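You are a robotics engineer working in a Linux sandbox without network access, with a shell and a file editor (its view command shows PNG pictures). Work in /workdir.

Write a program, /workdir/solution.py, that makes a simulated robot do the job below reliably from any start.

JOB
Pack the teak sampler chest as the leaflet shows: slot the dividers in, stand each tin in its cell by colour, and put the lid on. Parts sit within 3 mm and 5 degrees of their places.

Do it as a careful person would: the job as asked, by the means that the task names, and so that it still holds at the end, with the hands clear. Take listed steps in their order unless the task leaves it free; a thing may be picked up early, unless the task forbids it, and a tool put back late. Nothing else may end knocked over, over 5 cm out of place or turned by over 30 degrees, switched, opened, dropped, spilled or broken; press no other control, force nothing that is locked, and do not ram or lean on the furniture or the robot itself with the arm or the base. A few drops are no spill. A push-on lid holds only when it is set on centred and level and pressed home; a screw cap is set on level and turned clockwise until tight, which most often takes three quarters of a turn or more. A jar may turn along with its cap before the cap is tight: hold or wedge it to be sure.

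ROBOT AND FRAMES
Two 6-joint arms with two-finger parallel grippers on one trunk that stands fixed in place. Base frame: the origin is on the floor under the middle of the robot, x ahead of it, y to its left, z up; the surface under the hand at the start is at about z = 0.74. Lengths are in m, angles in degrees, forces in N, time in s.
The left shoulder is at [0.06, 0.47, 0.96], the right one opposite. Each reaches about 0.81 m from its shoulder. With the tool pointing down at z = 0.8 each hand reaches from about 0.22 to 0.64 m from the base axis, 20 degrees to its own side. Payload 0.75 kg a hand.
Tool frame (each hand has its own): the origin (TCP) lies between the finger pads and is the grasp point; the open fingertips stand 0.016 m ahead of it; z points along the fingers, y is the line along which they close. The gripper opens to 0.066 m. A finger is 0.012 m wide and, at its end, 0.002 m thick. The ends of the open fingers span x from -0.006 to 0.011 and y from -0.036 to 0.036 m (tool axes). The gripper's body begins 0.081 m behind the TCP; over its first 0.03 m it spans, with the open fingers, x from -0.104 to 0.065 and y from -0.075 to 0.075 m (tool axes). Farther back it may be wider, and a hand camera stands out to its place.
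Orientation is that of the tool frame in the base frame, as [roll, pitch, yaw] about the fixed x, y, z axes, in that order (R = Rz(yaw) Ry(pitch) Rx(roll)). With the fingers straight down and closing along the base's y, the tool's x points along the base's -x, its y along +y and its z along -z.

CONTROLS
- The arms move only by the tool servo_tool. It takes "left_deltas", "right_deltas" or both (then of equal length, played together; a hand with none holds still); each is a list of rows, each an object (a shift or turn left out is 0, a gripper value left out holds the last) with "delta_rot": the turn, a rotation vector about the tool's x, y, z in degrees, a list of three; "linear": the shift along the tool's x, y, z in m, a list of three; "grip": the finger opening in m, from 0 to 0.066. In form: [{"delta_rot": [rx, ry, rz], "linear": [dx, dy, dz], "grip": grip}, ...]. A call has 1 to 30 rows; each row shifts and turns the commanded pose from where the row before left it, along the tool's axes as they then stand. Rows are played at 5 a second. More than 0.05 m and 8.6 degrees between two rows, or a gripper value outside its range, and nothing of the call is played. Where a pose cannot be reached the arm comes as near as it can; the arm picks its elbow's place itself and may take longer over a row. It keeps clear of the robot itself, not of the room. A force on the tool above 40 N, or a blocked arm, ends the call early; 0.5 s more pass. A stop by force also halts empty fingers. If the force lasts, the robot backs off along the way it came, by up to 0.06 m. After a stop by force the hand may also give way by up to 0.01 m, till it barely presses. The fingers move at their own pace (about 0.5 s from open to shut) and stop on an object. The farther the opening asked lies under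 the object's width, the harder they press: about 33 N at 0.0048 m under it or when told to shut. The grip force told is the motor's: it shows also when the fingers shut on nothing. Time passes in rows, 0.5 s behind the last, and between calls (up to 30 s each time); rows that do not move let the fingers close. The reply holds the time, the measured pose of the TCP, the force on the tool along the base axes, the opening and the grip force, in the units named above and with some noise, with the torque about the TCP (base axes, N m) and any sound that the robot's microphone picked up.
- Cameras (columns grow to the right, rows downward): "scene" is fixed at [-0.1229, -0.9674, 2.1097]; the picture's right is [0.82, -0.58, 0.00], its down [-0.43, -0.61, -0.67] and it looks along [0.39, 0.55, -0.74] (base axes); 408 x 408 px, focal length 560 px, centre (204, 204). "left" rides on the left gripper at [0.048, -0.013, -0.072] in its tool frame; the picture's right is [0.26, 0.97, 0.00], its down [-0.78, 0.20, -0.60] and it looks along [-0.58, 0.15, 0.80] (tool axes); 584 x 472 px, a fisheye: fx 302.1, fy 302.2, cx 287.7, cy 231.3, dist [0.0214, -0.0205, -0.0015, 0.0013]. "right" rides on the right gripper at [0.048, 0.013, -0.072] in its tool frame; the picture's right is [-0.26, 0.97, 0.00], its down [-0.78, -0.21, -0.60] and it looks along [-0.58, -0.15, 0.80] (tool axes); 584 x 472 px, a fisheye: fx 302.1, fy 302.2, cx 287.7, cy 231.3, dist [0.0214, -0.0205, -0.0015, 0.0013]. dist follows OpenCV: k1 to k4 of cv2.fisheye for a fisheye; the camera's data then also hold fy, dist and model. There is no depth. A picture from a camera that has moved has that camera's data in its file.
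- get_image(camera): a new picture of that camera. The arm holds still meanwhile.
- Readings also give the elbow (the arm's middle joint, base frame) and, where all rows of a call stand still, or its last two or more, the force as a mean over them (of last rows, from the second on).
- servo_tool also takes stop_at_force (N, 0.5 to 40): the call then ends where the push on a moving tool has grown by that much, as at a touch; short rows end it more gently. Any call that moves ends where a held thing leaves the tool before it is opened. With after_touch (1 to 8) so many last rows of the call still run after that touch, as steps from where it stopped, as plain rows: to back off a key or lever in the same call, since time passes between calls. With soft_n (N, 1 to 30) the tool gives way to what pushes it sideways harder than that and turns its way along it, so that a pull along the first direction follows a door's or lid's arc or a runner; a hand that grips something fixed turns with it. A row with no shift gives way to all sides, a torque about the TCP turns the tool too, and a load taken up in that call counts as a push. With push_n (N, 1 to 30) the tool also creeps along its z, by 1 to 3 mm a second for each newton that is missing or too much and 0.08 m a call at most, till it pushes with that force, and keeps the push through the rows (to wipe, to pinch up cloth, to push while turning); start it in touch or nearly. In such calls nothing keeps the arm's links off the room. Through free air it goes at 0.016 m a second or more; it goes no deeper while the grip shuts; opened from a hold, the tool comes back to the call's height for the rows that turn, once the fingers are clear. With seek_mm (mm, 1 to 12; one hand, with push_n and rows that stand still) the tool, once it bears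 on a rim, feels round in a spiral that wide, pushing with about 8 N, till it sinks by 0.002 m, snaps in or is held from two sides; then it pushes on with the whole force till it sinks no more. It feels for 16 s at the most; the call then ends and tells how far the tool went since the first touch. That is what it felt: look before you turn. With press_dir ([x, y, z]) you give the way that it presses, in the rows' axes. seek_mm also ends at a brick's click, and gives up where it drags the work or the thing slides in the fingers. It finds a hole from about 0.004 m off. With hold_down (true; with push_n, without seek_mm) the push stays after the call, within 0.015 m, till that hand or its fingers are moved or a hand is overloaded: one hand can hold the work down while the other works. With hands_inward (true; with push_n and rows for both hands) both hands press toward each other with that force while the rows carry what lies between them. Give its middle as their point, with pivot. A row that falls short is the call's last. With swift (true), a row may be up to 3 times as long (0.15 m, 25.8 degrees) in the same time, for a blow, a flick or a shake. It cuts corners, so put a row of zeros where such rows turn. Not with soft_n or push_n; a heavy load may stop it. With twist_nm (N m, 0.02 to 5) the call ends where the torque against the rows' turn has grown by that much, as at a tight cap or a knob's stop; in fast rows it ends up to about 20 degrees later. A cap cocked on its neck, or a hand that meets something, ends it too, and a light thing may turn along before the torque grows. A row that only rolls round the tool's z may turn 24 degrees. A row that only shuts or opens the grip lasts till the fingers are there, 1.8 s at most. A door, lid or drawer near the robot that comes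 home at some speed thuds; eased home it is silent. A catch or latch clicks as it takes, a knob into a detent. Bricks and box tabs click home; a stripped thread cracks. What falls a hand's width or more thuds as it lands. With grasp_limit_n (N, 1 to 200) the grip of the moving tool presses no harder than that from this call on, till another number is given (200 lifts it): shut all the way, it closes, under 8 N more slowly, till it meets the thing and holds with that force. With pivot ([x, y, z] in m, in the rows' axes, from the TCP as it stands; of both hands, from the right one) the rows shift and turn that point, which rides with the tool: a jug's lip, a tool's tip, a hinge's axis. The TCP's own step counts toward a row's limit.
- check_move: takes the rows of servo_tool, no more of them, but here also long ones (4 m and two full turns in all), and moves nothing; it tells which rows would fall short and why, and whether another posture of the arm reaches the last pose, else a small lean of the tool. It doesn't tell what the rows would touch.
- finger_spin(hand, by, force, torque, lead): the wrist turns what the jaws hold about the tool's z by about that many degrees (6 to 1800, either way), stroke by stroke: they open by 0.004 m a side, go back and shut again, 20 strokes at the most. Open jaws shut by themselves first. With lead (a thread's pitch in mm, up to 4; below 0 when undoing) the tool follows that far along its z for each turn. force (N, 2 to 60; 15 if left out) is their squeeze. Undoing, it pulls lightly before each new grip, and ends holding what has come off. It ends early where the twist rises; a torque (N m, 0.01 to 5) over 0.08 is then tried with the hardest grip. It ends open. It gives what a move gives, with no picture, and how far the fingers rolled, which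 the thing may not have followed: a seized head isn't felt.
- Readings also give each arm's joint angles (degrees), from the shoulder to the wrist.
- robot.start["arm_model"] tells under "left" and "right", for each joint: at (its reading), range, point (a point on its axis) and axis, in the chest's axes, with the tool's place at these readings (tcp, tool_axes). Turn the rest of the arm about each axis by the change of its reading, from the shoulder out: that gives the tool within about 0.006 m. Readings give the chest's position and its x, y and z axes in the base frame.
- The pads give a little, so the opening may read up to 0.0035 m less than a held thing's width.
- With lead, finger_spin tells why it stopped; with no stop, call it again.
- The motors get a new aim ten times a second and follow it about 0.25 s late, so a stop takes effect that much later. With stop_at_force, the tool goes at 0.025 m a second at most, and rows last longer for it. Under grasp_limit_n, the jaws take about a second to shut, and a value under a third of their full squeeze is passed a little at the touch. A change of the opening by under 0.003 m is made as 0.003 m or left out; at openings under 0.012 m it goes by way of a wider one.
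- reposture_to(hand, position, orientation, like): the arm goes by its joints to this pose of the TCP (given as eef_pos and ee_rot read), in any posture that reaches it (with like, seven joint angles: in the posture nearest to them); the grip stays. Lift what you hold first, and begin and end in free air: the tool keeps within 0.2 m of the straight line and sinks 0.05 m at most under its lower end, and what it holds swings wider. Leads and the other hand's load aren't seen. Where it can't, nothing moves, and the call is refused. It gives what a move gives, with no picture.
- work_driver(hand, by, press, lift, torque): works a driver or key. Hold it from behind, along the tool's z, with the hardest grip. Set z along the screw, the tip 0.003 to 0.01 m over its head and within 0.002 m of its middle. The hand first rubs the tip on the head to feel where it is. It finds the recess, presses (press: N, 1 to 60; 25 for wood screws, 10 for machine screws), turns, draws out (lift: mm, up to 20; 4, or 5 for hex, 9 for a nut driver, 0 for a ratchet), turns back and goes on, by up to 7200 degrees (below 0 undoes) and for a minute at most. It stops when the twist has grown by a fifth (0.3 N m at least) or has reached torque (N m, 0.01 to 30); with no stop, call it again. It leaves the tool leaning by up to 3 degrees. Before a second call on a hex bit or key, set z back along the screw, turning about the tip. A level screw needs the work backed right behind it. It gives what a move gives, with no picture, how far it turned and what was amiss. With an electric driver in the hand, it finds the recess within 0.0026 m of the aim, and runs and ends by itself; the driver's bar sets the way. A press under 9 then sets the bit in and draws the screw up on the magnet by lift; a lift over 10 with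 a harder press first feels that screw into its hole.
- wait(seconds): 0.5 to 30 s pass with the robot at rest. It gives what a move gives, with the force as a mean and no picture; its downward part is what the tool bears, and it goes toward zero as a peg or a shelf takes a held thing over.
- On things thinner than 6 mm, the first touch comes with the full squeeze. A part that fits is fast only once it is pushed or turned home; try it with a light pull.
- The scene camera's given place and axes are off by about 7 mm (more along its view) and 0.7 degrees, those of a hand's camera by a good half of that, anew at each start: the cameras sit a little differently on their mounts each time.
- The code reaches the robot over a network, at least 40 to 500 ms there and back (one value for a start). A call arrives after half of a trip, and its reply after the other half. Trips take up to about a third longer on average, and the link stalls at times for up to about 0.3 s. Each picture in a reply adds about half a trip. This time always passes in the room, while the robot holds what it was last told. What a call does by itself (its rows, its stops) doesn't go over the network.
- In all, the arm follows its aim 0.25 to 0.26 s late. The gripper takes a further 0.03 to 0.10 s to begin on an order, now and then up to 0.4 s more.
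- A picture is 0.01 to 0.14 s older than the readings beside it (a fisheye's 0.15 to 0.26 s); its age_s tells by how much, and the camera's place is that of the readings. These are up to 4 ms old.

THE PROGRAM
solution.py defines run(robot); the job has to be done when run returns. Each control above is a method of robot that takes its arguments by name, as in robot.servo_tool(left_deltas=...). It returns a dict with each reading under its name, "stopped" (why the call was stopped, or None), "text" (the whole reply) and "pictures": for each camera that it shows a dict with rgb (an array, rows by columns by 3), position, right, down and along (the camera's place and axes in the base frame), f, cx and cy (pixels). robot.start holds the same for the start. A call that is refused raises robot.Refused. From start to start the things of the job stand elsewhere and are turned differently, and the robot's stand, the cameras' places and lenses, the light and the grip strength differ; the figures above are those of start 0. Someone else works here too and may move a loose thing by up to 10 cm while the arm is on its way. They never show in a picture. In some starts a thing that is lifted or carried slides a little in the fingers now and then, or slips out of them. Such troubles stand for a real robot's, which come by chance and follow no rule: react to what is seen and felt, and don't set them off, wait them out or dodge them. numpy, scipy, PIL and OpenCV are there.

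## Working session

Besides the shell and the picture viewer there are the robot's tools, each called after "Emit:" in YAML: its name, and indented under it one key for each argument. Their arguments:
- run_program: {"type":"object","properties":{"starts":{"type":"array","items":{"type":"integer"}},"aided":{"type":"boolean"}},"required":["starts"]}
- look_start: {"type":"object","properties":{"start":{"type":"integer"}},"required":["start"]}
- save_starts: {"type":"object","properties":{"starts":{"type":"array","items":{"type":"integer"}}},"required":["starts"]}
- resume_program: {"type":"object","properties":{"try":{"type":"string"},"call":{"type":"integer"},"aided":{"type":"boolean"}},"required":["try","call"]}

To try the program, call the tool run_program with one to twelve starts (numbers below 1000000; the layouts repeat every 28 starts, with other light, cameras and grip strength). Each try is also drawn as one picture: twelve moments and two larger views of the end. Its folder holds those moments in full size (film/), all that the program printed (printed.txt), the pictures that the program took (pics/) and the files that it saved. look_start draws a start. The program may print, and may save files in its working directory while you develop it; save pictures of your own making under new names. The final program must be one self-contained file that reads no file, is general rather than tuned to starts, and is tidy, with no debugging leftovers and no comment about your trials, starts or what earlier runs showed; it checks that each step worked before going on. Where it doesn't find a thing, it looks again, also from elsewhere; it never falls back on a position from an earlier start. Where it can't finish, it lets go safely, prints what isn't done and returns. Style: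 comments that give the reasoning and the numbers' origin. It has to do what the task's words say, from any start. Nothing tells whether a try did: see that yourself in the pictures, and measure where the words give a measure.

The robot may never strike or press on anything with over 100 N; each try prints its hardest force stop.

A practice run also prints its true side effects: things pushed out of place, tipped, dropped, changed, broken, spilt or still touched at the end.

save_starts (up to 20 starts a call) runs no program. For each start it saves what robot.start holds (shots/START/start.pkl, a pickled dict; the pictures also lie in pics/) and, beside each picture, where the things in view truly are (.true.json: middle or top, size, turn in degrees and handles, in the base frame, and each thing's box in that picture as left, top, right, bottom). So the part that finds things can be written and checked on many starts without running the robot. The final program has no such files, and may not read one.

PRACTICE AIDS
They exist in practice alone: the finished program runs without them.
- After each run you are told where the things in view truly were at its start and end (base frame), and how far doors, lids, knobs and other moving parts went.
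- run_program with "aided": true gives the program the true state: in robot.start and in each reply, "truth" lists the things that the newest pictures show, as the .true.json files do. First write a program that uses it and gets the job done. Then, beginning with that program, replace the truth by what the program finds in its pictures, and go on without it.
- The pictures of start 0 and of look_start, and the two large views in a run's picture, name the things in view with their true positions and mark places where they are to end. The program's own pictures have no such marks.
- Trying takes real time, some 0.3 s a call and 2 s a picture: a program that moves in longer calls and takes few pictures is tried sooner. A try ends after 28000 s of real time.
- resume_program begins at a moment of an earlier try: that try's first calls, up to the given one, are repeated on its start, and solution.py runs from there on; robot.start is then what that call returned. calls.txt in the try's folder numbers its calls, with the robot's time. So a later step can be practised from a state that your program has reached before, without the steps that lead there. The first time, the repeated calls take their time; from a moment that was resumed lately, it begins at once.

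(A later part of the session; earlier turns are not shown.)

```bash
cd /workdir && wc -l src/* && cat src/10_geometry* src/20_shapes*
```

```text
  123 src/10_geometry.py
  109 src/20_shapes.py
  306 src/30_vision.py
  129 src/40_world.py
  144 src/50_arm.py
   93 src/60_parts.py
  244 src/70_eyes.py
  339 src/80_job.py
 1487 total
from collections import Counter, namedtuple
from dataclasses import dataclass
from functools import lru_cache
from itertools import product

import cv2
import numpy as np
from scipy import ndimage
from scipy.spatial import ConvexHull
from scipy.spatial.transform import Rotation

cv2.setNumThreads(1)
MM, DEG = 1e-3, np.pi / 180
TABLE = 0.74


# ---------------------------------------------------------------------------
# Poses are 4 x 4 matrices; a small change of a pose is a shift and a rotation
# vector, both in the pose's own axes.
# ---------------------------------------------------------------------------

def pose(place=(0, 0, 0), axes=np.eye(3)):
    T = np.eye(4)
    T[:3, :3], T[:3, 3] = axes, place
    return T


def inv(T):
    return pose(-T[:3, :3].T @ T[:3, 3], T[:3, :3].T)


def apply(T, points):
    return np.asarray(points) @ T[:3, :3].T + T[:3, 3]


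def exp6(change):
    return pose(change[:3], cv2.Rodrigues(np.array(change[3:], float))[0])


def log6(T):
    return np.r_[T[:3, 3], Rotation.from_matrix(T[:3, :3]).as_rotvec()]


def rot_y(a):
    return np.array([[np.cos(a), 0, np.sin(a)], [0, 1, 0], [-np.sin(a), 0, np.cos(a)]])


def rot_z(a):
    return np.array([[np.cos(a), -np.sin(a), 0], [np.sin(a), np.cos(a), 0], [0, 0, 1]])


def flat(x, y, z, yaw=0.0):
    return pose((x, y, z), rot_z(yaw))


def yaw_of(T):
    return np.arctan2(T[1, 0], T[0, 0])


def wrap(angle, period=2 * np.pi):
    return (angle + period / 2) % period - period / 2


def ramp(x, zero, one):
    return np.clip((x - zero) / (one - zero), 0, 1)


def carry(T):
    """Turns a small change given in a frame into the same change in T's axes."""
    R, (x, y, z) = T[:3, :3], T[:3, 3]
    cross = np.array([[0, -z, y], [z, 0, -x], [-y, x, 0]])
    return np.block([[R.T, -R.T @ cross], [np.zeros((3, 3)), R.T]])


def carried(covariance, T):
    return carry(T) @ covariance @ carry(T).T


# ---------------------------------------------------------------------------
# The arm: three links and a ball wrist, as in robot.start["arm_model"].
# ---------------------------------------------------------------------------

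SHOULDER = {"left": np.array([0.06, 0.47, 0.96]), "right": np.array([0.06, -0.47, 0.96])}
UPPER_ARM, FOREARM, HAND = np.array([0.06, 0, 0.3]), 0.3, 0.1997


def joint_frames(side, q):
    """The frame that each joint turns, and last the tool's."""
    waist = pose(SHOULDER[side], rot_z(q[0]))
    shoulder = waist @ pose(axes=rot_y(q[1]))
    elbow = shoulder @ pose(UPPER_ARM, rot_y(q[2]))
    forearm = elbow @ pose((0, 0, FOREARM), rot_z(q[3]))
    wrist = forearm @ pose(axes=rot_y(q[4]))
    return waist, shoulder, elbow, forearm, wrist, wrist @ pose((0, 0, HAND), rot_z(q[5]))


def tool_pose(side, q):
    return joint_frames(side, q)[-1]


def joints_for(side, T):
    """Elbow-up joint angles; the elbow is straight where T lies too far."""
    w = T[:3, 3] - HAND * T[:3, 2] - SHOULDER[side]
    upper, kink = np.linalg.norm(UPPER_ARM), np.arctan2(UPPER_ARM[0], UPPER_ARM[2])
    bend = np.arccos(np.clip((w @ w - upper ** 2 - FOREARM ** 2) / (2 * upper * FOREARM), -1, 1))
    waist = np.arctan2(w[1], w[0])
    shoulder = (np.arctan2(np.hypot(w[0], w[1]), w[2]) - kink
                - np.arctan2(FOREARM * np.sin(bend), upper + FOREARM * np.cos(bend)))
    M = (rot_z(waist) @ rot_y(shoulder + bend + kink)).T @ T[:3, :3]
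    return np.array([waist, shoulder, bend + kink, np.arctan2(M[1, 2], M[0, 2]),
                     np.arccos(np.clip(M[2, 2], -1, 1)), np.arctan2(M[2, 1], -M[2, 0])])


def joint_jacobian(side, q):
    """The tool's small change, in its own axes, for each joint's."""
    frames = joint_frames(side, q)
    return np.stack([carry(inv(frame) @ frames[-1])[:, 3 + axis]
                     for frame, axis in zip(frames, (2, 1, 1, 2, 1, 2))], 1)


def pointing(yaw, lean=0.0):
    """Tool axes with the fingers down, the camera looking toward yaw, leant that way."""
    return rot_z(yaw) @ rot_y(-lean) @ np.diag([-1.0, 1, -1])


# ---------------------------------------------------------------------------
# Shapes: unions of convex solids, each of one stuff, in mm about the middle
# of the thing's foot.
# ---------------------------------------------------------------------------

(NOTHING, ROBOT, TEAK, GROOVE, BIRCH, BRASS,
 YELLOW, BLACK, RED, BLUE, WHITE, GREEN) = range(12)
STEP = 1.0 * MM


class Shape:
    def __init__(self, *solids):
        planes, points, along, faces, owner = [], [], [], [], []
        for number, (_, corners) in enumerate(solids):
            corners = np.array(corners) * MM
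            hull = ConvexHull(corners)
            own, face = np.unique(hull.equations.round(7), axis=0, return_inverse=True)
            face = face.ravel()
            planes.append(own)
            for i, k in np.argwhere(face[:, None] < face[hull.neighbors]):
                a, b = corners[np.delete(hull.simplices[i], k)]
                count = int(np.ceil(np.linalg.norm(b - a) / STEP))
                points.append(a + np.outer((np.arange(count) + 0.5) / count, b - a))
                along += [(b - a) / count] * count
                faces += [own[[face[i], face[hull.neighbors[i, k]]], :3]] * count
                owner += [number] * count
        self.stuff = np.array([stuff for stuff, _ in solids])
        self.corners = np.vstack([corners for _, corners in solids]) * MM
        self.planes = np.vstack(planes).astype("f4")
        self.solid = np.repeat(np.arange(len(solids)), [len(p) for p in planes])
        self.first = np.searchsorted(self.solid, np.arange(len(solids)))
        self.points, self.along = np.vstack(points), np.array(along)
        self.faces, self.owner = np.array(faces), np.array(owner)
        self.sharp = (self.faces[:, 0] * self.faces[:, 1]).sum(1) < 0.5
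        self.middle = (self.corners.min(0) + self.corners.max(0)) / 2
        self.radius = np.linalg.norm(self.corners - self.middle, axis=1).max()

    def cast(self, eye, rays):
        """Depth (inf for a miss), solid and normal of the face that each ray meets."""
        slope = self.planes[:, :3] @ rays.T.astype("f4")
        slope[slope == 0] = 1e-9
        t = -(self.planes @ np.r_[eye, 1].astype("f4"))[:, None] / slope
        entering = np.where(slope < 0, t, -np.inf)
        enter = np.maximum.reduceat(entering, self.first)
        leave = np.minimum.reduceat(np.where(slope > 0, t, np.inf), self.first)
        enter[(enter > leave) | (enter < 0)] = np.inf
        solid = enter.argmin(0)
        plane = np.where(self.solid[:, None] == solid, entering, -np.inf).argmax(0)
        return enter.min(0), solid, self.planes[plane, :3]

    def gap(self, points):
        """How far at least the nearest of these points lies outside."""
        return np.maximum.reduceat(self.planes[:, :3] @ points.T + self.planes[:, 3:], self.first).min()


def box(stuff, xs, ys, zs):
    return stuff, [(x, y, z) for x in xs for y in ys for z in zs]


def turned(stuff, *rings, sides=28):
    """A round solid from (radius, height) rings."""
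    angles = np.arange(sides) * 2 * np.pi / sides
    grow = 2 / (1 + np.cos(np.pi / sides))
    return stuff, [(grow * r * np.cos(a), grow * r * np.sin(a), z) for r, z in rings for a in angles]


def both(v):
    return -v, v


def chest_shape():
    """182 x 128 on 3 mm feet: a shoulder at 40, a lip up to 48, six grooves 5 wide."""
    solids = [box(TEAK, both(91), both(64), (3.1, 12.7))]
    for s in (-1, 1):
        solids += [box(TEAK, (s * 84, s * 91), both(64), (3.1, 40)),
                   box(TEAK, both(91), (s * 57, s * 64), (3.1, 40)),
                   box(TEAK, (s * 79.3, s * 85.3), both(58.3), (5, 48)),
                   box(TEAK, both(85.3), (s * 52.3, s * 58.3), (5, 48)),
                   box(GROOVE, (s * 79.25, s * 83), both(2.6), (12.7, 48.05))]
        solids += [box(GROOVE, (x - 2.6, x + 2.6), (s * 52.25, s * 56), (12.7, 48.05)) for x in both(27)]
    return Shape(*solids)


CHEST = chest_shape()
# The long divider is notched from above, the short ones from below.
LONG = Shape(box(BIRCH, both(82), both(2), (0, 16)),
             *[box(BIRCH, xs, both(2), (0, 32)) for xs in ((-82, -29.55), both(24.45), (29.55, 82))])
SHORT = Shape(box(BIRCH, both(55), both(2), (16, 32)),
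              *[box(BIRCH, xs, both(2), (0, 32)) for xs in ((-55, -2.55), (2.55, 55))])
LID = Shape(box(TEAK, both(91), both(64), (0, 40)), turned(BRASS, (9, 39), (9, 54), sides=16),
            turned(BRASS, (11, 54), (11, 60), (9, 62), sides=16))


def tin_shape(colour):
    return Shape(turned(colour, (21.5, 0), (21.5, 46)), turned(colour, (22.5, 46), (22.5, 58)))


@lru_cache(8)
def gripper_shape(opening):
    """Two fingers, each a wedge on a root, and the body; measured from their outlines."""
    wedge = [(8.64, 0, 16), (-1.2, 0, 16), (8.64, 2, 16), (-1.2, 2, 16), (19.03, 24.37, -36.06),
             (19.03, 4, -36.06), (-27.03, 7.12, -56), (-22, 24.37, -50)]
    root = [(x, y, z) for y in (6.9, 24.4) for x, z in
            ((19, -36), (27.9, -46), (29, -52), (19, -65), (19, -85), (-16.5, -85), (-16.5, -56))]
    return Shape(*[(ROBOT, (np.array(part) + (0, opening / MM / 2, 0)) * (1, side, 1))
                   for side in (1, -1) for part in (wedge, root)],
                 box(ROBOT, (-104, 19), both(75), (-111, -81)))
```

```bash
cd /workdir && cat src/30_vision* src/40_world*
```

```text
# ---------------------------------------------------------------------------
# Pictures
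# ---------------------------------------------------------------------------

def colour_of(rgb):
    """Red over green and green over blue, as logarithms, and the brightness."""
    r, g, b = np.moveaxis(rgb + 3, -1, 0)
    return np.log(r / g), np.log(g / b), (r + g + b) / 3


def likeness(stuff, rgb):
    """How much (0 to 1) colours look like a stuff, once the table is balanced to grey.

    Shade and sheen move a colour along a = 0.55 b; across that line teak lies
    0.14 from the table, the birch dividers, the trays and all greys.
    """
    a, b, light = colour_of(rgb)
    red = a - 0.55 * b
    if stuff in (TEAK, GROOVE):
        return ramp(red, 0.02, 0.12) * ramp(red, 0.45, 0.3)
    if stuff == BIRCH:
        return ramp(b, -0.15, 0.15) * ramp(red, 0.12, 0.04) * ramp(red, -0.15, -0.07)
    if stuff in (BRASS, YELLOW):
        return ramp(b, 0.2, 0.6) * ramp(red, 0.02, -0.12) * ramp(a, -0.15, -0.02)
    if stuff == RED:
        return ramp(red, 0.2, 0.55)
    if stuff == GREEN:
        return ramp(red, -0.1, -0.5) * ramp(a, -0.1, -0.3)
    if stuff == BLUE:
        return ramp(b, -0.25, -0.6) * ramp(a, -0.1, -0.3)
    grey = ramp(abs(red), 0.13, 0.06) * ramp(b, -0.48, -0.33)
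    if stuff == WHITE:
        return grey * ramp(b, 0.0, -0.16) * ramp(light, 70, 150)
    return grey * ramp(b, 0.12, -0.02) * ramp(light, 120, 55)


def table_colour(rgb):
    """The commonest bright, warm colour of a picture that is mostly table."""
    a, b, light = colour_of(cv2.GaussianBlur(rgb.astype("f4"), (0, 0), 1.0))
    warm = (light > 80) & (a + b > 0.15)
    counts, a_bins, b_bins = np.histogram2d(a[warm], b[warm], 40, [[-0.1, 0.3], [0.05, 0.45]])
    i, j = np.unravel_index(ndimage.gaussian_filter(counts, 1.5).argmax(), counts.shape)
    return a_bins[i] + 0.005, b_bins[j] + 0.005


def camera_pose(picture):
    u, _, v = np.linalg.svd(np.stack([picture[axis] for axis in ("right", "down", "along")], 1))
    return pose(picture["position"], u @ v)


class View:
    """A picture with its lens. Points are given in the camera's axes."""

    def __init__(self, camera, picture, balance):
        self.camera, self.up = camera, camera_pose(picture)[2, :3]
        self.focal = np.array([picture["f"], picture.get("fy", picture["f"])])
        self.centre = np.array([picture["cx"], picture["cy"]])
        self.dist = picture.get("dist")
        a, b = balance
        gains = np.exp([-a, 0, b]).astype("f4")
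        self.rgb = (picture["rgb"].astype("f4") + 3) * gains - 3
        # The exposure changes from picture to picture; the table is brought to 140.
        a, b, light = colour_of(cv2.blur(self.rgb, (3, 3))[::4, ::4])
        table = (abs(a) < 0.05) & (abs(b) < 0.07) & (light > 50)
        if table.mean() > 0.05:
            self.rgb *= 140 / np.median(light[table])
        self.size = np.array(self.rgb.shape[1::-1])
        self.clear = np.ones(self.rgb.shape[:2], bool)

    def mask(self, scene):
        """The pixels that these shapes cover, with some 3 px to spare."""
        grid = np.stack(np.meshgrid(*[np.arange(1.5, n, 4) for n in self.size]), -1)
        met = np.isfinite(cast(scene, self.rays(grid.reshape(-1, 2)))[0]).reshape(grid.shape[:2])
        return cv2.resize(met.astype("f4"), tuple(self.size)) > 0.02

    def project(self, points):
        xy, z = points[..., :2], points[..., 2:]
        if self.dist is None:
            return self.centre + self.focal * xy / z
        r = np.linalg.norm(xy, axis=-1, keepdims=True) + 1e-12
        angle = np.arctan2(r, z)
        return self.centre + self.focal * xy / r * angle * self.bulge(np.minimum(angle, 1.4))

    def bulge(self, angle):
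        return np.polyval([*self.dist[::-1], 1], angle ** 2)

    def rays(self, pixels):
        xy = (pixels - self.centre) / self.focal
        r = np.linalg.norm(xy, axis=-1, keepdims=True) + 1e-12
        angle = np.arctan(r) if self.dist is None else r
        for _ in range(0 if self.dist is None else 5):
            angle = r / self.bulge(angle)
        return np.concatenate([xy / r * np.sin(angle), np.cos(angle)], -1)

    def shows(self, pixels, margin=4):
        """Within the picture and the fisheye's bright circle (318 px), and not behind fingers."""
        inside = ((pixels > margin) & (pixels < self.size - 1 - margin)).all(-1)
        column, row = np.moveaxis(np.where(inside[..., None], pixels + 0.5, 0).astype(int), -1, 0)
        return inside & self.clear[row, column] & (np.linalg.norm(pixels - self.centre, axis=-1) < 318 - margin)

    def sample(self, pixels):
        pixels = pixels.astype("f4")
        return cv2.remap(self.rgb, pixels[..., 0], pixels[..., 1], cv2.INTER_CUBIC,
                         borderMode=cv2.BORDER_REPLICATE).clip(0)


def cast(scene, rays):
    """Depth, thing, solid, stuff and normal of what rays meet in [(shape, pose), ...]."""
    depth = np.full(len(rays), np.inf)
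    thing, solid, stuff = np.full((3, len(rays)), [[-1], [-1], [NOTHING]])
    normal = np.zeros_like(rays)
    for number, (shape, T) in enumerate(scene):
        middle = apply(T, shape.middle)
        near = np.flatnonzero(middle @ middle - np.maximum(rays @ middle, 0) ** 2 < shape.radius ** 2)
        if len(near):
            t, which, face = shape.cast(inv(T)[:3, 3], rays[near] @ T[:3, :3])
            won = t < depth[near]
            at = near[won]
            depth[at], thing[at], solid[at], normal[at] = t[won], number, which[won], face[won] @ T[:3, :3].T
            stuff[at] = shape.stuff[which[won]]
    return depth, thing, solid, stuff, normal


class Outline:
    """The edges of a thing that a view should show, as points some pixels apart.

    Rays cast on both sides of each point tell whether it is hidden and which
    stuffs meet there; each normal points from the edge's own stuff outward.
    """

    def __init__(self, view, shape, T, others, spacing=4.0):
        self.view = view
        facing = np.einsum("nkj,nj->nk", shape.faces, inv(T)[:3, 3] - shape.points) > 0
        index = np.flatnonzero((facing[:, 0] != facing[:, 1]) | (facing.all(1) & shape.sharp))
        points = apply(T, shape.points[index])
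        pixels = view.project(points)
        along = view.project(points + shape.along[index] @ T[:3, :3].T * 0.1) - pixels
        length = 10 * np.linalg.norm(along, axis=1) + 1e-9
        keep = view.shows(pixels) & (np.diff(np.cumsum(length) // spacing, prepend=0) > 0)
        index, points, pixels = index[keep], points[keep], pixels[keep]
        normals = along[keep, ::-1] * (10, -10) / length[keep, None]

        sides = pixels + np.multiply.outer([-2, -0.05, 0.05, 2], normals)
        *met, faces = cast([(shape, T), *others], view.rays(sides.reshape(-1, 2)))
        met = [m.reshape(4, -1) for m in (*met, faces @ view.up, faces @ T[:3, 2])]
        depth, thing, solid = met[:3]
        own = (thing == 0) & (solid == shape.owner[index])
        turn = (own[2] & ~own[1]) | (own[2] & own[1] & (met[4][2] > met[4][1]))
        depth, thing, solid, stuff, upward, axial, own = [np.where(turn, m[::-1], m) for m in (*met, own)]
        normals[turn] *= -1

        distance = np.linalg.norm(points, axis=1)
        open_to_view = own[1] & (depth[1:3].min(0) > distance - 1.5 * MM)
        meets_other = stuff[1] != stuff[2]
        overhangs = depth[2] > distance + 4 * MM
        crease = own[2] & (upward[1] - upward[2] > 0.5)
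        clean = (stuff[0] == stuff[1]) & (stuff[3] == stuff[2])
        if shape.stuff[0] == ROBOT:
            keep = open_to_view & clean & meets_other
        else:
            clean |= (stuff[1] == GROOVE) & (stuff[2] == TEAK)
            keep = open_to_view & clean & (stuff[2] != ROBOT) & (meets_other | overhangs | crease)
        # Seen from within 26 degrees of its axis, a tin's side is a mirror.
        self.glossy = shape.stuff[0] >= YELLOW
        if self.glossy:
            keep &= (abs(axial[1]) > 0.5) | (abs(points @ T[:3, 2]) < 0.9 * distance)
        self.index = index[keep]
        self.points, self.pixels, self.normals = shape.points[self.index], pixels[keep], normals[keep]
        self.inner, self.outer = stuff[1, keep], stuff[2, keep]
        # Tops are lighter than sides, grooves and fingers darker than all around them.
        self.lighter = np.select([np.isin(self.inner, (GROOVE, ROBOT)), crease[keep]], [-1, not self.glossy], 0)
        nudged = [view.project(apply(T @ exp6(1e-5 * e), self.points)) for e in np.eye(6)]
        self.jacobian = np.einsum("knj,nj->nk", nudged - self.pixels, self.normals) / 1e-5

    def candidates(self, reach, most=4):
        """Offsets along the normals (px) where the picture has such an edge, and their merit."""
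        offsets = np.arange(-np.ceil(reach) - 2.5, np.ceil(reach) + 2.6, 0.5)
        line = self.pixels[:, None] + offsets[:, None] * self.normals[:, None]
        tangent = (self.normals[:, ::-1] * (1, -1))[:, None]
        colours = sum(self.view.sample(line + k * tangent) for k in (-1.3, 0, 1.3)) / 3
        slope = ndimage.gaussian_filter1d(colours, 1.2, axis=1, order=1)
        colours = ndimage.uniform_filter1d(colours, 3, axis=1)
        inner, outer, light = colours[:, 1:-9], colours[:, 9:-1], colours[:, 5:-5].mean(2)
        steep = np.linalg.norm(slope, axis=2)
        before, here, after = steep[:, 4:-6], steep[:, 5:-5], steep[:, 6:-4]
        merit = ramp(here / (light + 20), 0.015, 0.06) * (here > before) * (here >= after)
        merit *= slope[:, 5:-5].sum(2) * self.lighter[:, None] <= 0
        merit *= self.view.shows(line[:, 5:-5])
        for own, other in set(zip(self.inner, self.outer)):
            rows = (self.inner == own) & (self.outer == other)
            inside, outside = likeness(own, inner[rows]), likeness(own, outer[rows])
            if own == GROOVE:
                merit[rows] *= outside
            elif own == other:
                merit[rows] *= 0.6 * (inside if self.glossy else np.minimum(inside, outside))
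            else:
                merit[rows] *= ramp(inside, 0.1, 0.6) * (0.1 + 0.9 * ramp(inside - outside, 0, 0.3))
        best = np.argsort(-merit, axis=1)[:, :most]
        before, here, after, merit = [np.take_along_axis(m, best, 1) for m in (before, here, after, merit)]
        fine = 0.25 * (after - before) / np.maximum(2 * here - before - after, 1e-6)
        return offsets[5:-5][best] + fine.clip(-0.5, 0.5), merit


def settle(jacobian, offsets, merit, changes, widths):
    """Draws each of many guesses onto the edges near it, ever more narrowly.

    Changes are in units of the prior's spread. Neighbouring points err alike,
    so each counts as if it were good to 1 px, not to the 0.3 px it scatters by.
    """
    pairs = (jacobian[:, :, None] * jacobian[:, None, :]).reshape(-1, 36)
    for width in widths:
        miss = offsets - (changes @ jacobian.T)[..., None]
        pull = merit * np.exp(-0.5 * np.minimum((miss / width) ** 2, 60))
        total = pull.sum(2)
        aim = (pull * offsets).sum(2) / (total + 1e-12)
        weight = total / (total + 0.15) / max(1.0, width) ** 2
        stiffness = (weight @ pairs).reshape(-1, 6, 6)
        changes = np.linalg.solve(stiffness + np.eye(6), ((weight * aim) @ jacobian)[..., None])[..., 0]
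    miss = offsets - (changes @ jacobian.T)[..., None]
    support = (merit * np.exp(-0.5 * np.minimum((miss / max(widths[-1], 0.8)) ** 2, 60))).max(2)
    return changes, stiffness, support


Sighting = namedtuple("Sighting", "pose information pull share least points")


def fit(view, shape, T, spread, others):
    """Fits a thing's pose in the camera's axes to the picture.

    spread is the covariance of T. Gives the pose, the picture's information
    about it with the pull that the prior still balances, and the share of the
    border points that were found, of all and of its least found stuff; None if
    too little of the thing is in view.
    """
    root = np.linalg.cholesky(spread + 1e-12 * np.eye(6))
    change, chance = np.zeros(6), np.random.default_rng(0)
    for stage in range(3):
        moved = T @ exp6(root @ change)
        outline = Outline(view, shape, moved, others, spacing=(5, 4, 3)[stage])
        if len(outline.points) < 12:
            return None
        jacobian = outline.jacobian @ root
        wide = np.percentile(np.linalg.norm(jacobian, axis=1), 80)
        reach = np.clip(3 * wide, 4, 60) if stage == 0 else np.clip(wide, 3, 6) if stage == 1 else 2.5
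        offsets, merit = outline.candidates(reach, 6 if reach > 10 else 3)
        offsets = offsets + (jacobian @ change)[:, None]
        if stage == 0:
            guesses = chance.normal(size=(int(np.clip(8 * wide ** 1.5, 12, 400)), 6)) * 1.2
            guesses[0] = 0
            widths = [w for w in (8, 5, 3.5, 2.5) if w < wide] + [2, 1.5]
            guesses, _, support = settle(jacobian, offsets, merit, guesses, widths)
            guesses = guesses[np.argsort((guesses ** 2).sum(1) - 2 * support.sum(1))[:30]]
            widths = [1.5, 1.2, 1, 1, 0.8]
        else:
            guesses, widths = change[None], [1.2, 1, 0.8, 0.7, 0.6, 0.6]
        guesses, stiffness, support = settle(jacobian, offsets, merit, guesses, widths)
        best = np.argmax(2 * support.sum(1) - (guesses ** 2).sum(1))
        change = guesses[best]
    unroot = np.linalg.inv(root)
    fit.last = outline, offsets - (jacobian @ change)[:, None], merit, support[best]
    border = outline.inner != outline.outer
    groups = [border & (outline.inner == stuff) for stuff in set(shape.stuff)]
    shares = [support[best, group].mean() for group in groups if group.sum() >= 12]
    if not shares:
        return None
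    return Sighting(T @ exp6(root @ change), unroot.T @ stiffness[best] @ unroot, unroot.T @ change,
                    support[best, border].mean(), min(shares), border.sum())


CELL = 2.5 * MM
GRID = np.stack(np.meshgrid(np.arange(0.16, 0.76, CELL), np.arange(-0.62, 0.62, CELL), indexing="ij"), -1)


def likely_places(view, camera, stuffs, heights, half, most=6):
    """Where on the table an upright thing may stand: [(score, x, y, yaw), ...].

    Its footprint is where the picture shows its stuff at all these heights;
    that map is matched with a rectangle (or, for one half size, a disc) and a
    clear margin round it.
    """
    like = np.max([likeness(stuff, cv2.GaussianBlur(view.rgb, (0, 0), 0.7)) for stuff in stuffs], 0) - 0.5
    footprint = np.inf
    for z in heights:
        pixels = view.project(apply(inv(camera), np.dstack([GRID, np.full(GRID.shape[:2], z)]))).astype("f4")
        seen = cv2.remap(like, pixels[..., 0], pixels[..., 1], cv2.INTER_LINEAR) * view.shows(pixels)
        # Closing fills in the leaf on a tin, the knob on the lid and the dividers in the chest.
        footprint = np.minimum(footprint, cv2.morphologyEx(seen, cv2.MORPH_CLOSE, np.ones((5, 5))))
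    steps = np.arange(-np.ceil(np.linalg.norm(half) / CELL) - 7, np.ceil(np.linalg.norm(half) / CELL) + 8) * CELL
    x, y = np.meshgrid(steps, steps, indexing="ij")
    thin = min(half) < 15 * MM
    yaws = [0.0] if len(half) == 1 else np.arange(0, 180, 4 if thin else 9) * DEG
    scores = []
    for yaw in yaws:
        along, across = x * np.cos(yaw) + y * np.sin(yaw), y * np.cos(yaw) - x * np.sin(yaw)
        beyond = (np.hypot(x, y) - half[0] if len(half) == 1
                  else np.maximum(abs(along) - half[0], abs(across) - half[1]))
        inside, margin = beyond < 0, (beyond > 5 * MM) & (beyond < 15 * MM)
        if len(half) == 2:
            margin = margin + 3.0 * (margin & (abs(across) < half[1]) & thin)
        scores.append(cv2.filter2D(footprint, -1, (inside / inside.sum() - margin / margin.sum()).astype("f4"),
                                   borderType=cv2.BORDER_CONSTANT))
    score, which = np.max(scores, 0), np.argmax(scores, 0)
    peaks = np.argwhere((score == ndimage.maximum_filter(score, 13)) & (score > 0.3))
    return sorted(((score[i, j], *GRID[i, j], yaws[which[i, j]]) for i, j in peaks), reverse=True)[:most]


# ---------------------------------------------------------------------------
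# What is known of the world: one Kalman filter over the arms' errors, the
# cameras' mounts and the things' poses. Seeing a thing that stands level on
# the table thus also calibrates the arm that looks.
# ---------------------------------------------------------------------------

SIDES = ("left", "right")
# Each joint reads off by a constant, and by some play that changes as it moves.
JOINT_OFFSET = np.array([1.6, 0.8, 0.8, 3.2, 2.2, 2.2]) * DEG
JOINT_PLAY = np.array([0.1, 0.1, 0.1, 0.3, 0.25, 0.2]) * DEG


def spread(shift, turn):
    """A covariance from deviations in mm and degrees (one each, or one an axis)."""
    return np.diag(np.r_[np.ones(3) * shift * MM, np.ones(3) * turn * DEG] ** 2)


class World:
    def __init__(self):
        self.value, self.slot, self.parent, self.shape = {}, {}, {}, {}
        self.covariance = np.zeros((0, 0))
        self.joints, self.opening = {}, {}
        for side in SIDES:
            self.put((side, "offset"), np.zeros(6), np.diag(JOINT_OFFSET ** 2))
            self.put((side, "play"), np.zeros(6), np.diag(JOINT_PLAY ** 2))

    def put(self, name, value, covariance, parent=None):
        """Forgets what was known of name and starts it afresh."""
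        if name not in self.slot:
            self.slot[name] = slice(len(self.covariance), len(self.covariance) + 6)
            self.covariance = np.pad(self.covariance, (0, 6))
        at = self.slot[name]
        self.covariance[at] = self.covariance[:, at] = 0
        self.covariance[at, at] = covariance
        self.value[name], self.parent[name] = value, parent

    def lose(self, name):
        """Keeps of a thing only where it last was, as a place to begin the search."""
        self.put(name, self.where(name), spread(1, 1))
        self.shape.pop(name, None)

    def loosen(self, name, covariance):
        self.covariance[self.slot[name], self.slot[name]] += covariance

    def sliding(self, name, shift, turn):
        """The spread, in a thing's own axes, of its sliding on the table however it lies."""
        return carried(spread((shift, shift, 0), (0, 0, turn)), pose(axes=self.where(name)[:3, :3]))

    def nudge(self, name, shift, turn):
        self.loosen(name, self.sliding(name, shift, turn))

    def turn_about(self, name, half_turn):
        """Gives a thing the other axes in which its outline is the same."""
        at = self.slot[name]
        self.value[name] = self.value[name] @ half_turn
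        self.covariance[at] = carry(half_turn) @ self.covariance[at]
        self.covariance[:, at] = self.covariance[:, at] @ carry(half_turn).T

    def arm_read(self, side, joints, opening):
        moved = abs(joints - self.joints.get(side, joints))
        kept = np.exp(-(moved + 0.2 * moved.max()) / (5 * DEG))
        at = self.slot[side, "play"]
        self.covariance[at] *= kept[:, None]
        self.covariance[:, at] *= kept
        self.covariance[at, at] += np.diag((1 - kept ** 2) * JOINT_PLAY ** 2)
        self.value[side, "play"] = self.value[side, "play"] * kept
        self.joints[side], self.opening[side] = joints, opening

    def joint_error(self, side):
        return self.value[side, "offset"] + self.value[side, "play"]

    def frame(self, name):
        """A tool's, camera's or thing's pose in the base frame, and its Jacobian."""
        J = np.zeros((6, len(self.covariance)))
        if name is None:
            return np.eye(4), J
        if name in SIDES:
            q = self.joints[name] + self.joint_error(name)
            J[:, self.slot[name, "offset"]] = J[:, self.slot[name, "play"]] = joint_jacobian(name, q)
            return tool_pose(name, q), J
        above, J = self.frame(self.parent[name])
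        J = carry(self.value[name]) @ J
        J[:, self.slot[name]] += np.eye(6)
        return above @ self.value[name], J

    def where(self, name):
        return self.frame(name)[0]

    def between(self, base, name):
        (A, JA), (B, JB) = self.frame(base), self.frame(name)
        T = inv(A) @ B
        return T, JB - carry(T) @ JA

    def doubt(self, base, name):
        J = self.between(base, name)[1]
        return J @ self.covariance @ J.T

    def absorb(self, base, name, seen, information, pull=np.zeros(6)):
        """Takes in that name was seen at a pose in base's axes (iterated Kalman update)."""
        before, step = dict(self.value), np.zeros(len(self.covariance))
        for _ in range(3):
            T, J = self.between(base, name)
            shared = self.covariance @ J.T
            gain = shared @ np.linalg.inv(np.eye(6) + information @ (J @ shared + spread(0.1, 0.04)))
            step = gain @ (information @ (log6(inv(T) @ seen) + J @ step) + pull)
            for key, value in before.items():
                part = step[self.slot[key]]
                self.value[key] = value + part if value.ndim == 1 else value @ exp6(part)
        self.covariance -= gain @ information @ shared.T
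        self.covariance = (self.covariance + self.covariance.T) / 2

    def scene(self, camera, without=()):
        """The grippers and things as [(shape, pose in the camera's axes), ...]."""
        to_camera = inv(self.where(camera))
        shapes = {side: gripper_shape(round(self.opening[side], 4)) for side in SIDES} | self.shape
        return [(shape, to_camera @ self.where(name)) for name, shape in shapes.items() if name not in without]

    def room(self, tool, opening, without):
        """The least gap between a gripper at this pose and the things."""
        points = apply(tool, gripper_shape(opening).points[::5])
        return min([shape.gap(apply(inv(self.where(name)), points))
                    for name, shape in self.shape.items() if name != without], default=1.0)

    def sight(self, view, name, slack=spread(0.6, 0.3)):
        T = self.between(view.camera, name)[0]
        shape = gripper_shape(round(self.opening[name], 4)) if name in SIDES else self.shape[name]
        return fit(view, shape, T, self.doubt(view.camera, name) + slack, self.scene(view.camera, [name]))
```

```bash
cd /workdir && cat src/50_arm* src/60_parts*
```

```text
# ---------------------------------------------------------------------------
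# Moving an arm. A joint stays where it is until its command is a band's width
# away, so the command is laid at the band's edge on the side it is to go to.
# ---------------------------------------------------------------------------

# Command less reading for a joint going down and going up, from slow sweeps.
BAND = np.array([[-0.12, -2.7, -0.9, -0.08, -0.25, -0.15],
                 [0.18, -0.35, 0.0, 0.12, 0.25, 0.18]]) * DEG
WIDE = 0.066
STILL = {"linear": [0, 0, 0]}


class Setback(Exception):
    """A step did not work; it may be tried again from a fresh look."""


class Defeat(Exception):
    """The job cannot be finished."""


def pose_read(reply, side):
    turn = Rotation.from_euler("xyz", reply[side + "_ee_rot"], degrees=True)
    return pose(reply[side + "_eef_pos"], turn.as_matrix())


class Arm:
    def __init__(self, robot, world, side, hear):
        self.robot, self.world, self.side, self.hear = robot, world, side, hear
        self.camera = (side, "camera")
        self.band = BAND.copy()
        self.command = self.held = self.width = None

    @property
    def joints(self):
        return self.world.joints[self.side]

    @property
    def tool(self):
        return self.world.where(self.side)

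    @property
    def opening(self):
        return self.world.opening[self.side]

    def joints_to(self, T):
        """What the joints will read when the tool truly is at T."""
        return joints_for(self.side, T) - self.world.joint_error(self.side)

    def reaches(self, T):
        """With room for the band, short of the joints' ends and of the robot's trunk."""
        q = self.joints_to(T) / DEG
        return (q[2] > 24 and -25 < q[1] < 67 and q[2] < 140 and abs(q[3]) < 100 and 15 < q[4] < 118
                and abs(q[5]) < 165 and np.hypot(*T[:2, 3]) > 0.255)

    def resync(self, T):
        """Rows only add to the command; a move to a stated pose makes it known."""
        reply = self.robot.reposture_to(hand=self.side, position=T[:3, 3].tolist(),
                                        orientation=Rotation.from_matrix(T[:3, :3]).as_euler("xyz", True).tolist())
        self.command = T
        self.hear(reply)

    def serve(self, rows, **options):
        """One call; after a stop, or a push of the robot's own, the command is made known again."""
        reply = self.robot.servo_tool(**{self.side + "_deltas": rows}, **options)
        self.hear(reply)
        stopped = reply["stopped"] or any(key.startswith(self.side + " hand") for key in reply)
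        if stopped or "push_n" in options:
            NOTE("stopped" if stopped else "pushed", text=reply["text"])
            self.resync(tool_pose(self.side, self.joints + self.band.mean(0)))
        if self.held and self.opening < self.width / 2:
            name, self.held = self.held, None
            self.world.lose(name)
            raise Setback(f"the {name} slipped out of the fingers")
        if stopped:
            raise Setback(f"the {self.side} arm was stopped")

    def play(self, commands, grip=None, rest=0):
        """Plays commanded joint angles as rows."""
        rows = []
        for q in commands:
            whole = log6(inv(self.command) @ tool_pose(self.side, q))
            parts = int(max(np.linalg.norm(whole[:3]) / 0.049, np.linalg.norm(whole[3:]) / (8.4 * DEG))) + 1
            start = self.command
            for part in range(1, parts + 1):
                T = start @ exp6(whole * part / parts)
                row, self.command = log6(inv(self.command) @ T), T
                rows.append({"linear": row[:3].tolist(), "delta_rot": (row[3:] / DEG).tolist()})
        rows += [dict(STILL) for _ in range(rest)]
        if grip is not None:
            rows[0]["grip"] = grip
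        for first in range(0, len(rows), 30):
            self.serve(rows[first:first + 30])

    def lag(self):
        return joints_for(self.side, self.command) - self.joints

    def follow(self, path, grip=None, free=True, rest=2):
        """Goes through joint readings; a joint with next to no way to go is left stuck.

        The shoulder then stays at its band's edge, ready to go on; the others would creep there.
        """
        way = np.diff([self.joints, *path], axis=0)
        lag, going, commands = self.band.mean(0), np.zeros(6, int), []
        lag[1] = self.lag()[1]
        moves = abs(way).sum(0) > 0.04 * DEG
        for q, step in zip(path, way):
            going = np.where(moves & (abs(step) > 0.04 * DEG / len(path)), np.sign(step), going).astype(int)
            lag = np.where(going != 0, self.band[(going > 0) * 1, range(6)], lag)
            commands.append(np.where(moves, q, self.joints) + lag)
        self.play(commands, grip, rest)
        if free:
            miss = ((self.lag() - lag) * abs(going)).clip(-0.5 * DEG, 0.5 * DEG)
            self.band[(going > 0) * 1, range(6)] += 0.3 * miss
            self.band[(going < 0) * 1, range(6)] += 0.1 * miss
        NOTE("move", side=self.side, miss=self.joints - path[-1], way=way.sum(0), rows=len(path))

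    def go(self, T, pace=0.035, **how):
        """Takes the TCP straight to T; the tool turns as the joints' own blend would."""
        first, last = self.joints, self.joints_to(T)
        a, b = tool_pose(self.side, first), tool_pose(self.side, last)
        turn = abs((last - first) @ [-1, 0, 0, 0, 0, 1]) + abs(last - first)[3:5].max() / 2
        count = int(max(np.linalg.norm(b[:3, 3] - a[:3, 3]) / pace, turn / (7 * DEG))) + 1
        path = [joints_for(self.side, pose(a[:3, 3] + (b[:3, 3] - a[:3, 3]) * t,
                                           tool_pose(self.side, first + (last - first) * t)[:3, :3]))
                for t in np.arange(1, count) / count]
        self.follow([*path, last], **how)

    def miss(self, T):
        """How far (m) and by what angle the tool is from T."""
        off = log6(inv(self.tool) @ T)
        return np.linalg.norm(off[:3]), np.linalg.norm(off[3:])

    def grip(self, opening, **options):
        self.serve([{"grip": opening}, *[STILL] * 2], **options)

    def relax(self):
        """A joint creeps while its command lies at the band's edge, and stays put in the middle."""
        self.play([self.joints + self.band.mean(0)], rest=1)

    def press(self, force):
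        """Pushes straight down for 2 s."""
        self.serve([STILL] * 10, push_n=force, press_dir=(-self.tool[2, :3]).tolist())


# ---------------------------------------------------------------------------
# The parts, in the leaflet's order. The chest's x runs along it and its brass
# plate, the front, is on its -y side; cells are 54 mm apart, the floor at 13.
# ---------------------------------------------------------------------------

@dataclass
class Part:
    """Lengths in mm and angles in degrees, in the part's own axes."""
    shape: Shape
    footprint: tuple        # heights and half sizes of the patch that is searched for
    holds: list             # x, y, z of the fingertips and the way the hand faces
    width: float            # between the fingers
    opening: float          # of the fingers on the way down
    leeway: float           # by how much they may miss the hold
    squeeze: float          # N
    play: tuple             # by how much it may shift and turn between the pads at a touch
    seat: tuple = None      # in the chest's axes
    facings: tuple = ()     # the ways the hand may face there
    tight: tuple = None     # by how much it may be off along and across as it enters
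    watched: bool = False   # whether the other hand's camera is needed to put it in
    fallen: tuple = ()      # for each footprint after a fall: its (roll about x, lift off the floor)
    along: tuple = ()       # where along its length a fallen one can be taken
    mark: tuple = ()        # flat patches (normal, points) with something that shows which end is up


def divider(shape, length, notches, notch_heights, holds, along, **more):
    """It stands between blocks 10 mm high, and may come down on them or lean on them."""
    strip = [(notch + x, z) for notch in notches for x in range(-9, 10) for z in notch_heights]
    return Part(shape, ((8, 28), (length / 2, 3)), holds, width=4, opening=30, leeway=1.5, squeeze=15, play=(0.5, 1),
                watched=True, along=along, mark=[((0, s, 0), [(x, 2 * s, z) for x, z in strip]) for s in (-1, 1)],
                fallen=[(((18, 34), (length / 2, 3)), [(0, 8), (-30, 0), (30, 0)]),
                        (((9,), (length / 2, 13)), [(65, 0), (90, 1), (90, 9), (115, 0)])], **more)


def short_divider(x):
    """Held 18 mm off its middle, so that the fingers come down beside the long one."""
    return divider(SHORT, 110, [0], range(3, 14, 2), [(-18, 0, 19, 0), (18, 0, 19, 180)], (-48, -20, 20, 48),
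                   seat=(x, 0, 13), facings=(90, -90), tight=(0.6, 0.35))


def tin(colour, column, row):
    """The fingers stand on the cell's diagonal, where the neighbours leave room."""
    leaf = [(x, y, 58) for x in range(-14, 15, 2) for y in range(-14, 15, 2) if np.hypot(x, y) < 15]
    return Part(tin_shape(colour), ((12, 57), (21,)), [(0, 0, 43, yaw) for yaw in range(0, 360, 15)],
                width=45, opening=66, leeway=2.5, squeeze=10, play=(0.4, 0.2), seat=(54 * column, 27 * row, 12.4),
                facings=(45, 135, -45, -135), tight=(1.8, 1.8), along=(-11, 0, 11), mark=[((0, 0, 1), leaf)],
                fallen=[(((20, 60), (20,)), [(0, 5)]), (((13, 31), (19, 29)), [(90, 0)])])


PARTS = {
    "chest": Part(CHEST, ((5, 44), (88, 61)), [(0, y, 25, yaw) for y in both(58) for yaw in (0, 180)]
                  + [(x, 0, 25, yaw) for x in both(85) for yaw in (90, -90)],
                  width=12, opening=46, leeway=4, squeeze=40, play=(1, 1)),
    "long divider": divider(LONG, 164, both(27), range(19, 30, 2), [(0, 0, 19, 0), (0, 0, 19, 180)],
                            (-72, -55, 55, 72), seat=(0, 0, 13), facings=(0, 180), tight=(0.7, 0.35)),
    "first short divider": short_divider(-27),
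    "second short divider": short_divider(27),
    "yellow tin": tin(YELLOW, -1, 1), "black tin": tin(BLACK, 0, 1), "red tin": tin(RED, 1, 1),
    "blue tin": tin(BLUE, -1, -1), "white tin": tin(WHITE, 0, -1), "green tin": tin(GREEN, 1, -1),
    "lid": Part(LID, ((3, 39), (90, 63)), [(0, 0, 45, 0), (0, 0, 45, 180)], width=22, opening=50, leeway=1.5,
                squeeze=20, play=(0.5, 1), seat=(0, 0, 40), facings=(0, 180), watched=True,
                fallen=[(((8, 44), (90, 63)), [(0, 5)]), (((40, 75), (90, 63)), [(0, 38)])]),
}
TINS = [name for name in PARTS if name.endswith("tin")]
FINGERTIPS = np.array([3.7, 0, 16]) * MM
TRAY_FLOOR = TABLE + 4 * MM
RIM = 48 * MM


def hold_pose(hold, lean):
    """The tool's pose in the thing's axes; it leans about the line along which it closes."""
    return pose(np.array(hold[:3]) * MM, pointing(hold[3] * DEG, lean * DEG)) @ pose(-FINGERTIPS)


def raised(T, by):
    return pose((0, 0, by)) @ T


def rolled(shape, angle):
    """A turn about the x axis through a shape's middle."""
    return pose(shape.middle) @ exp6([0, 0, 0, angle, 0, 0]) @ pose(-shape.middle)


def stance(shape, roll, lift):
    """A shape's pose over the middle of its footprint."""
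    T = rolled(shape, roll * DEG)
    return raised(T, lift * MM - apply(T, shape.corners)[:, 2].min())


def lying(T):
    return abs(T[2, 2]) < np.cos(50 * DEG)
```

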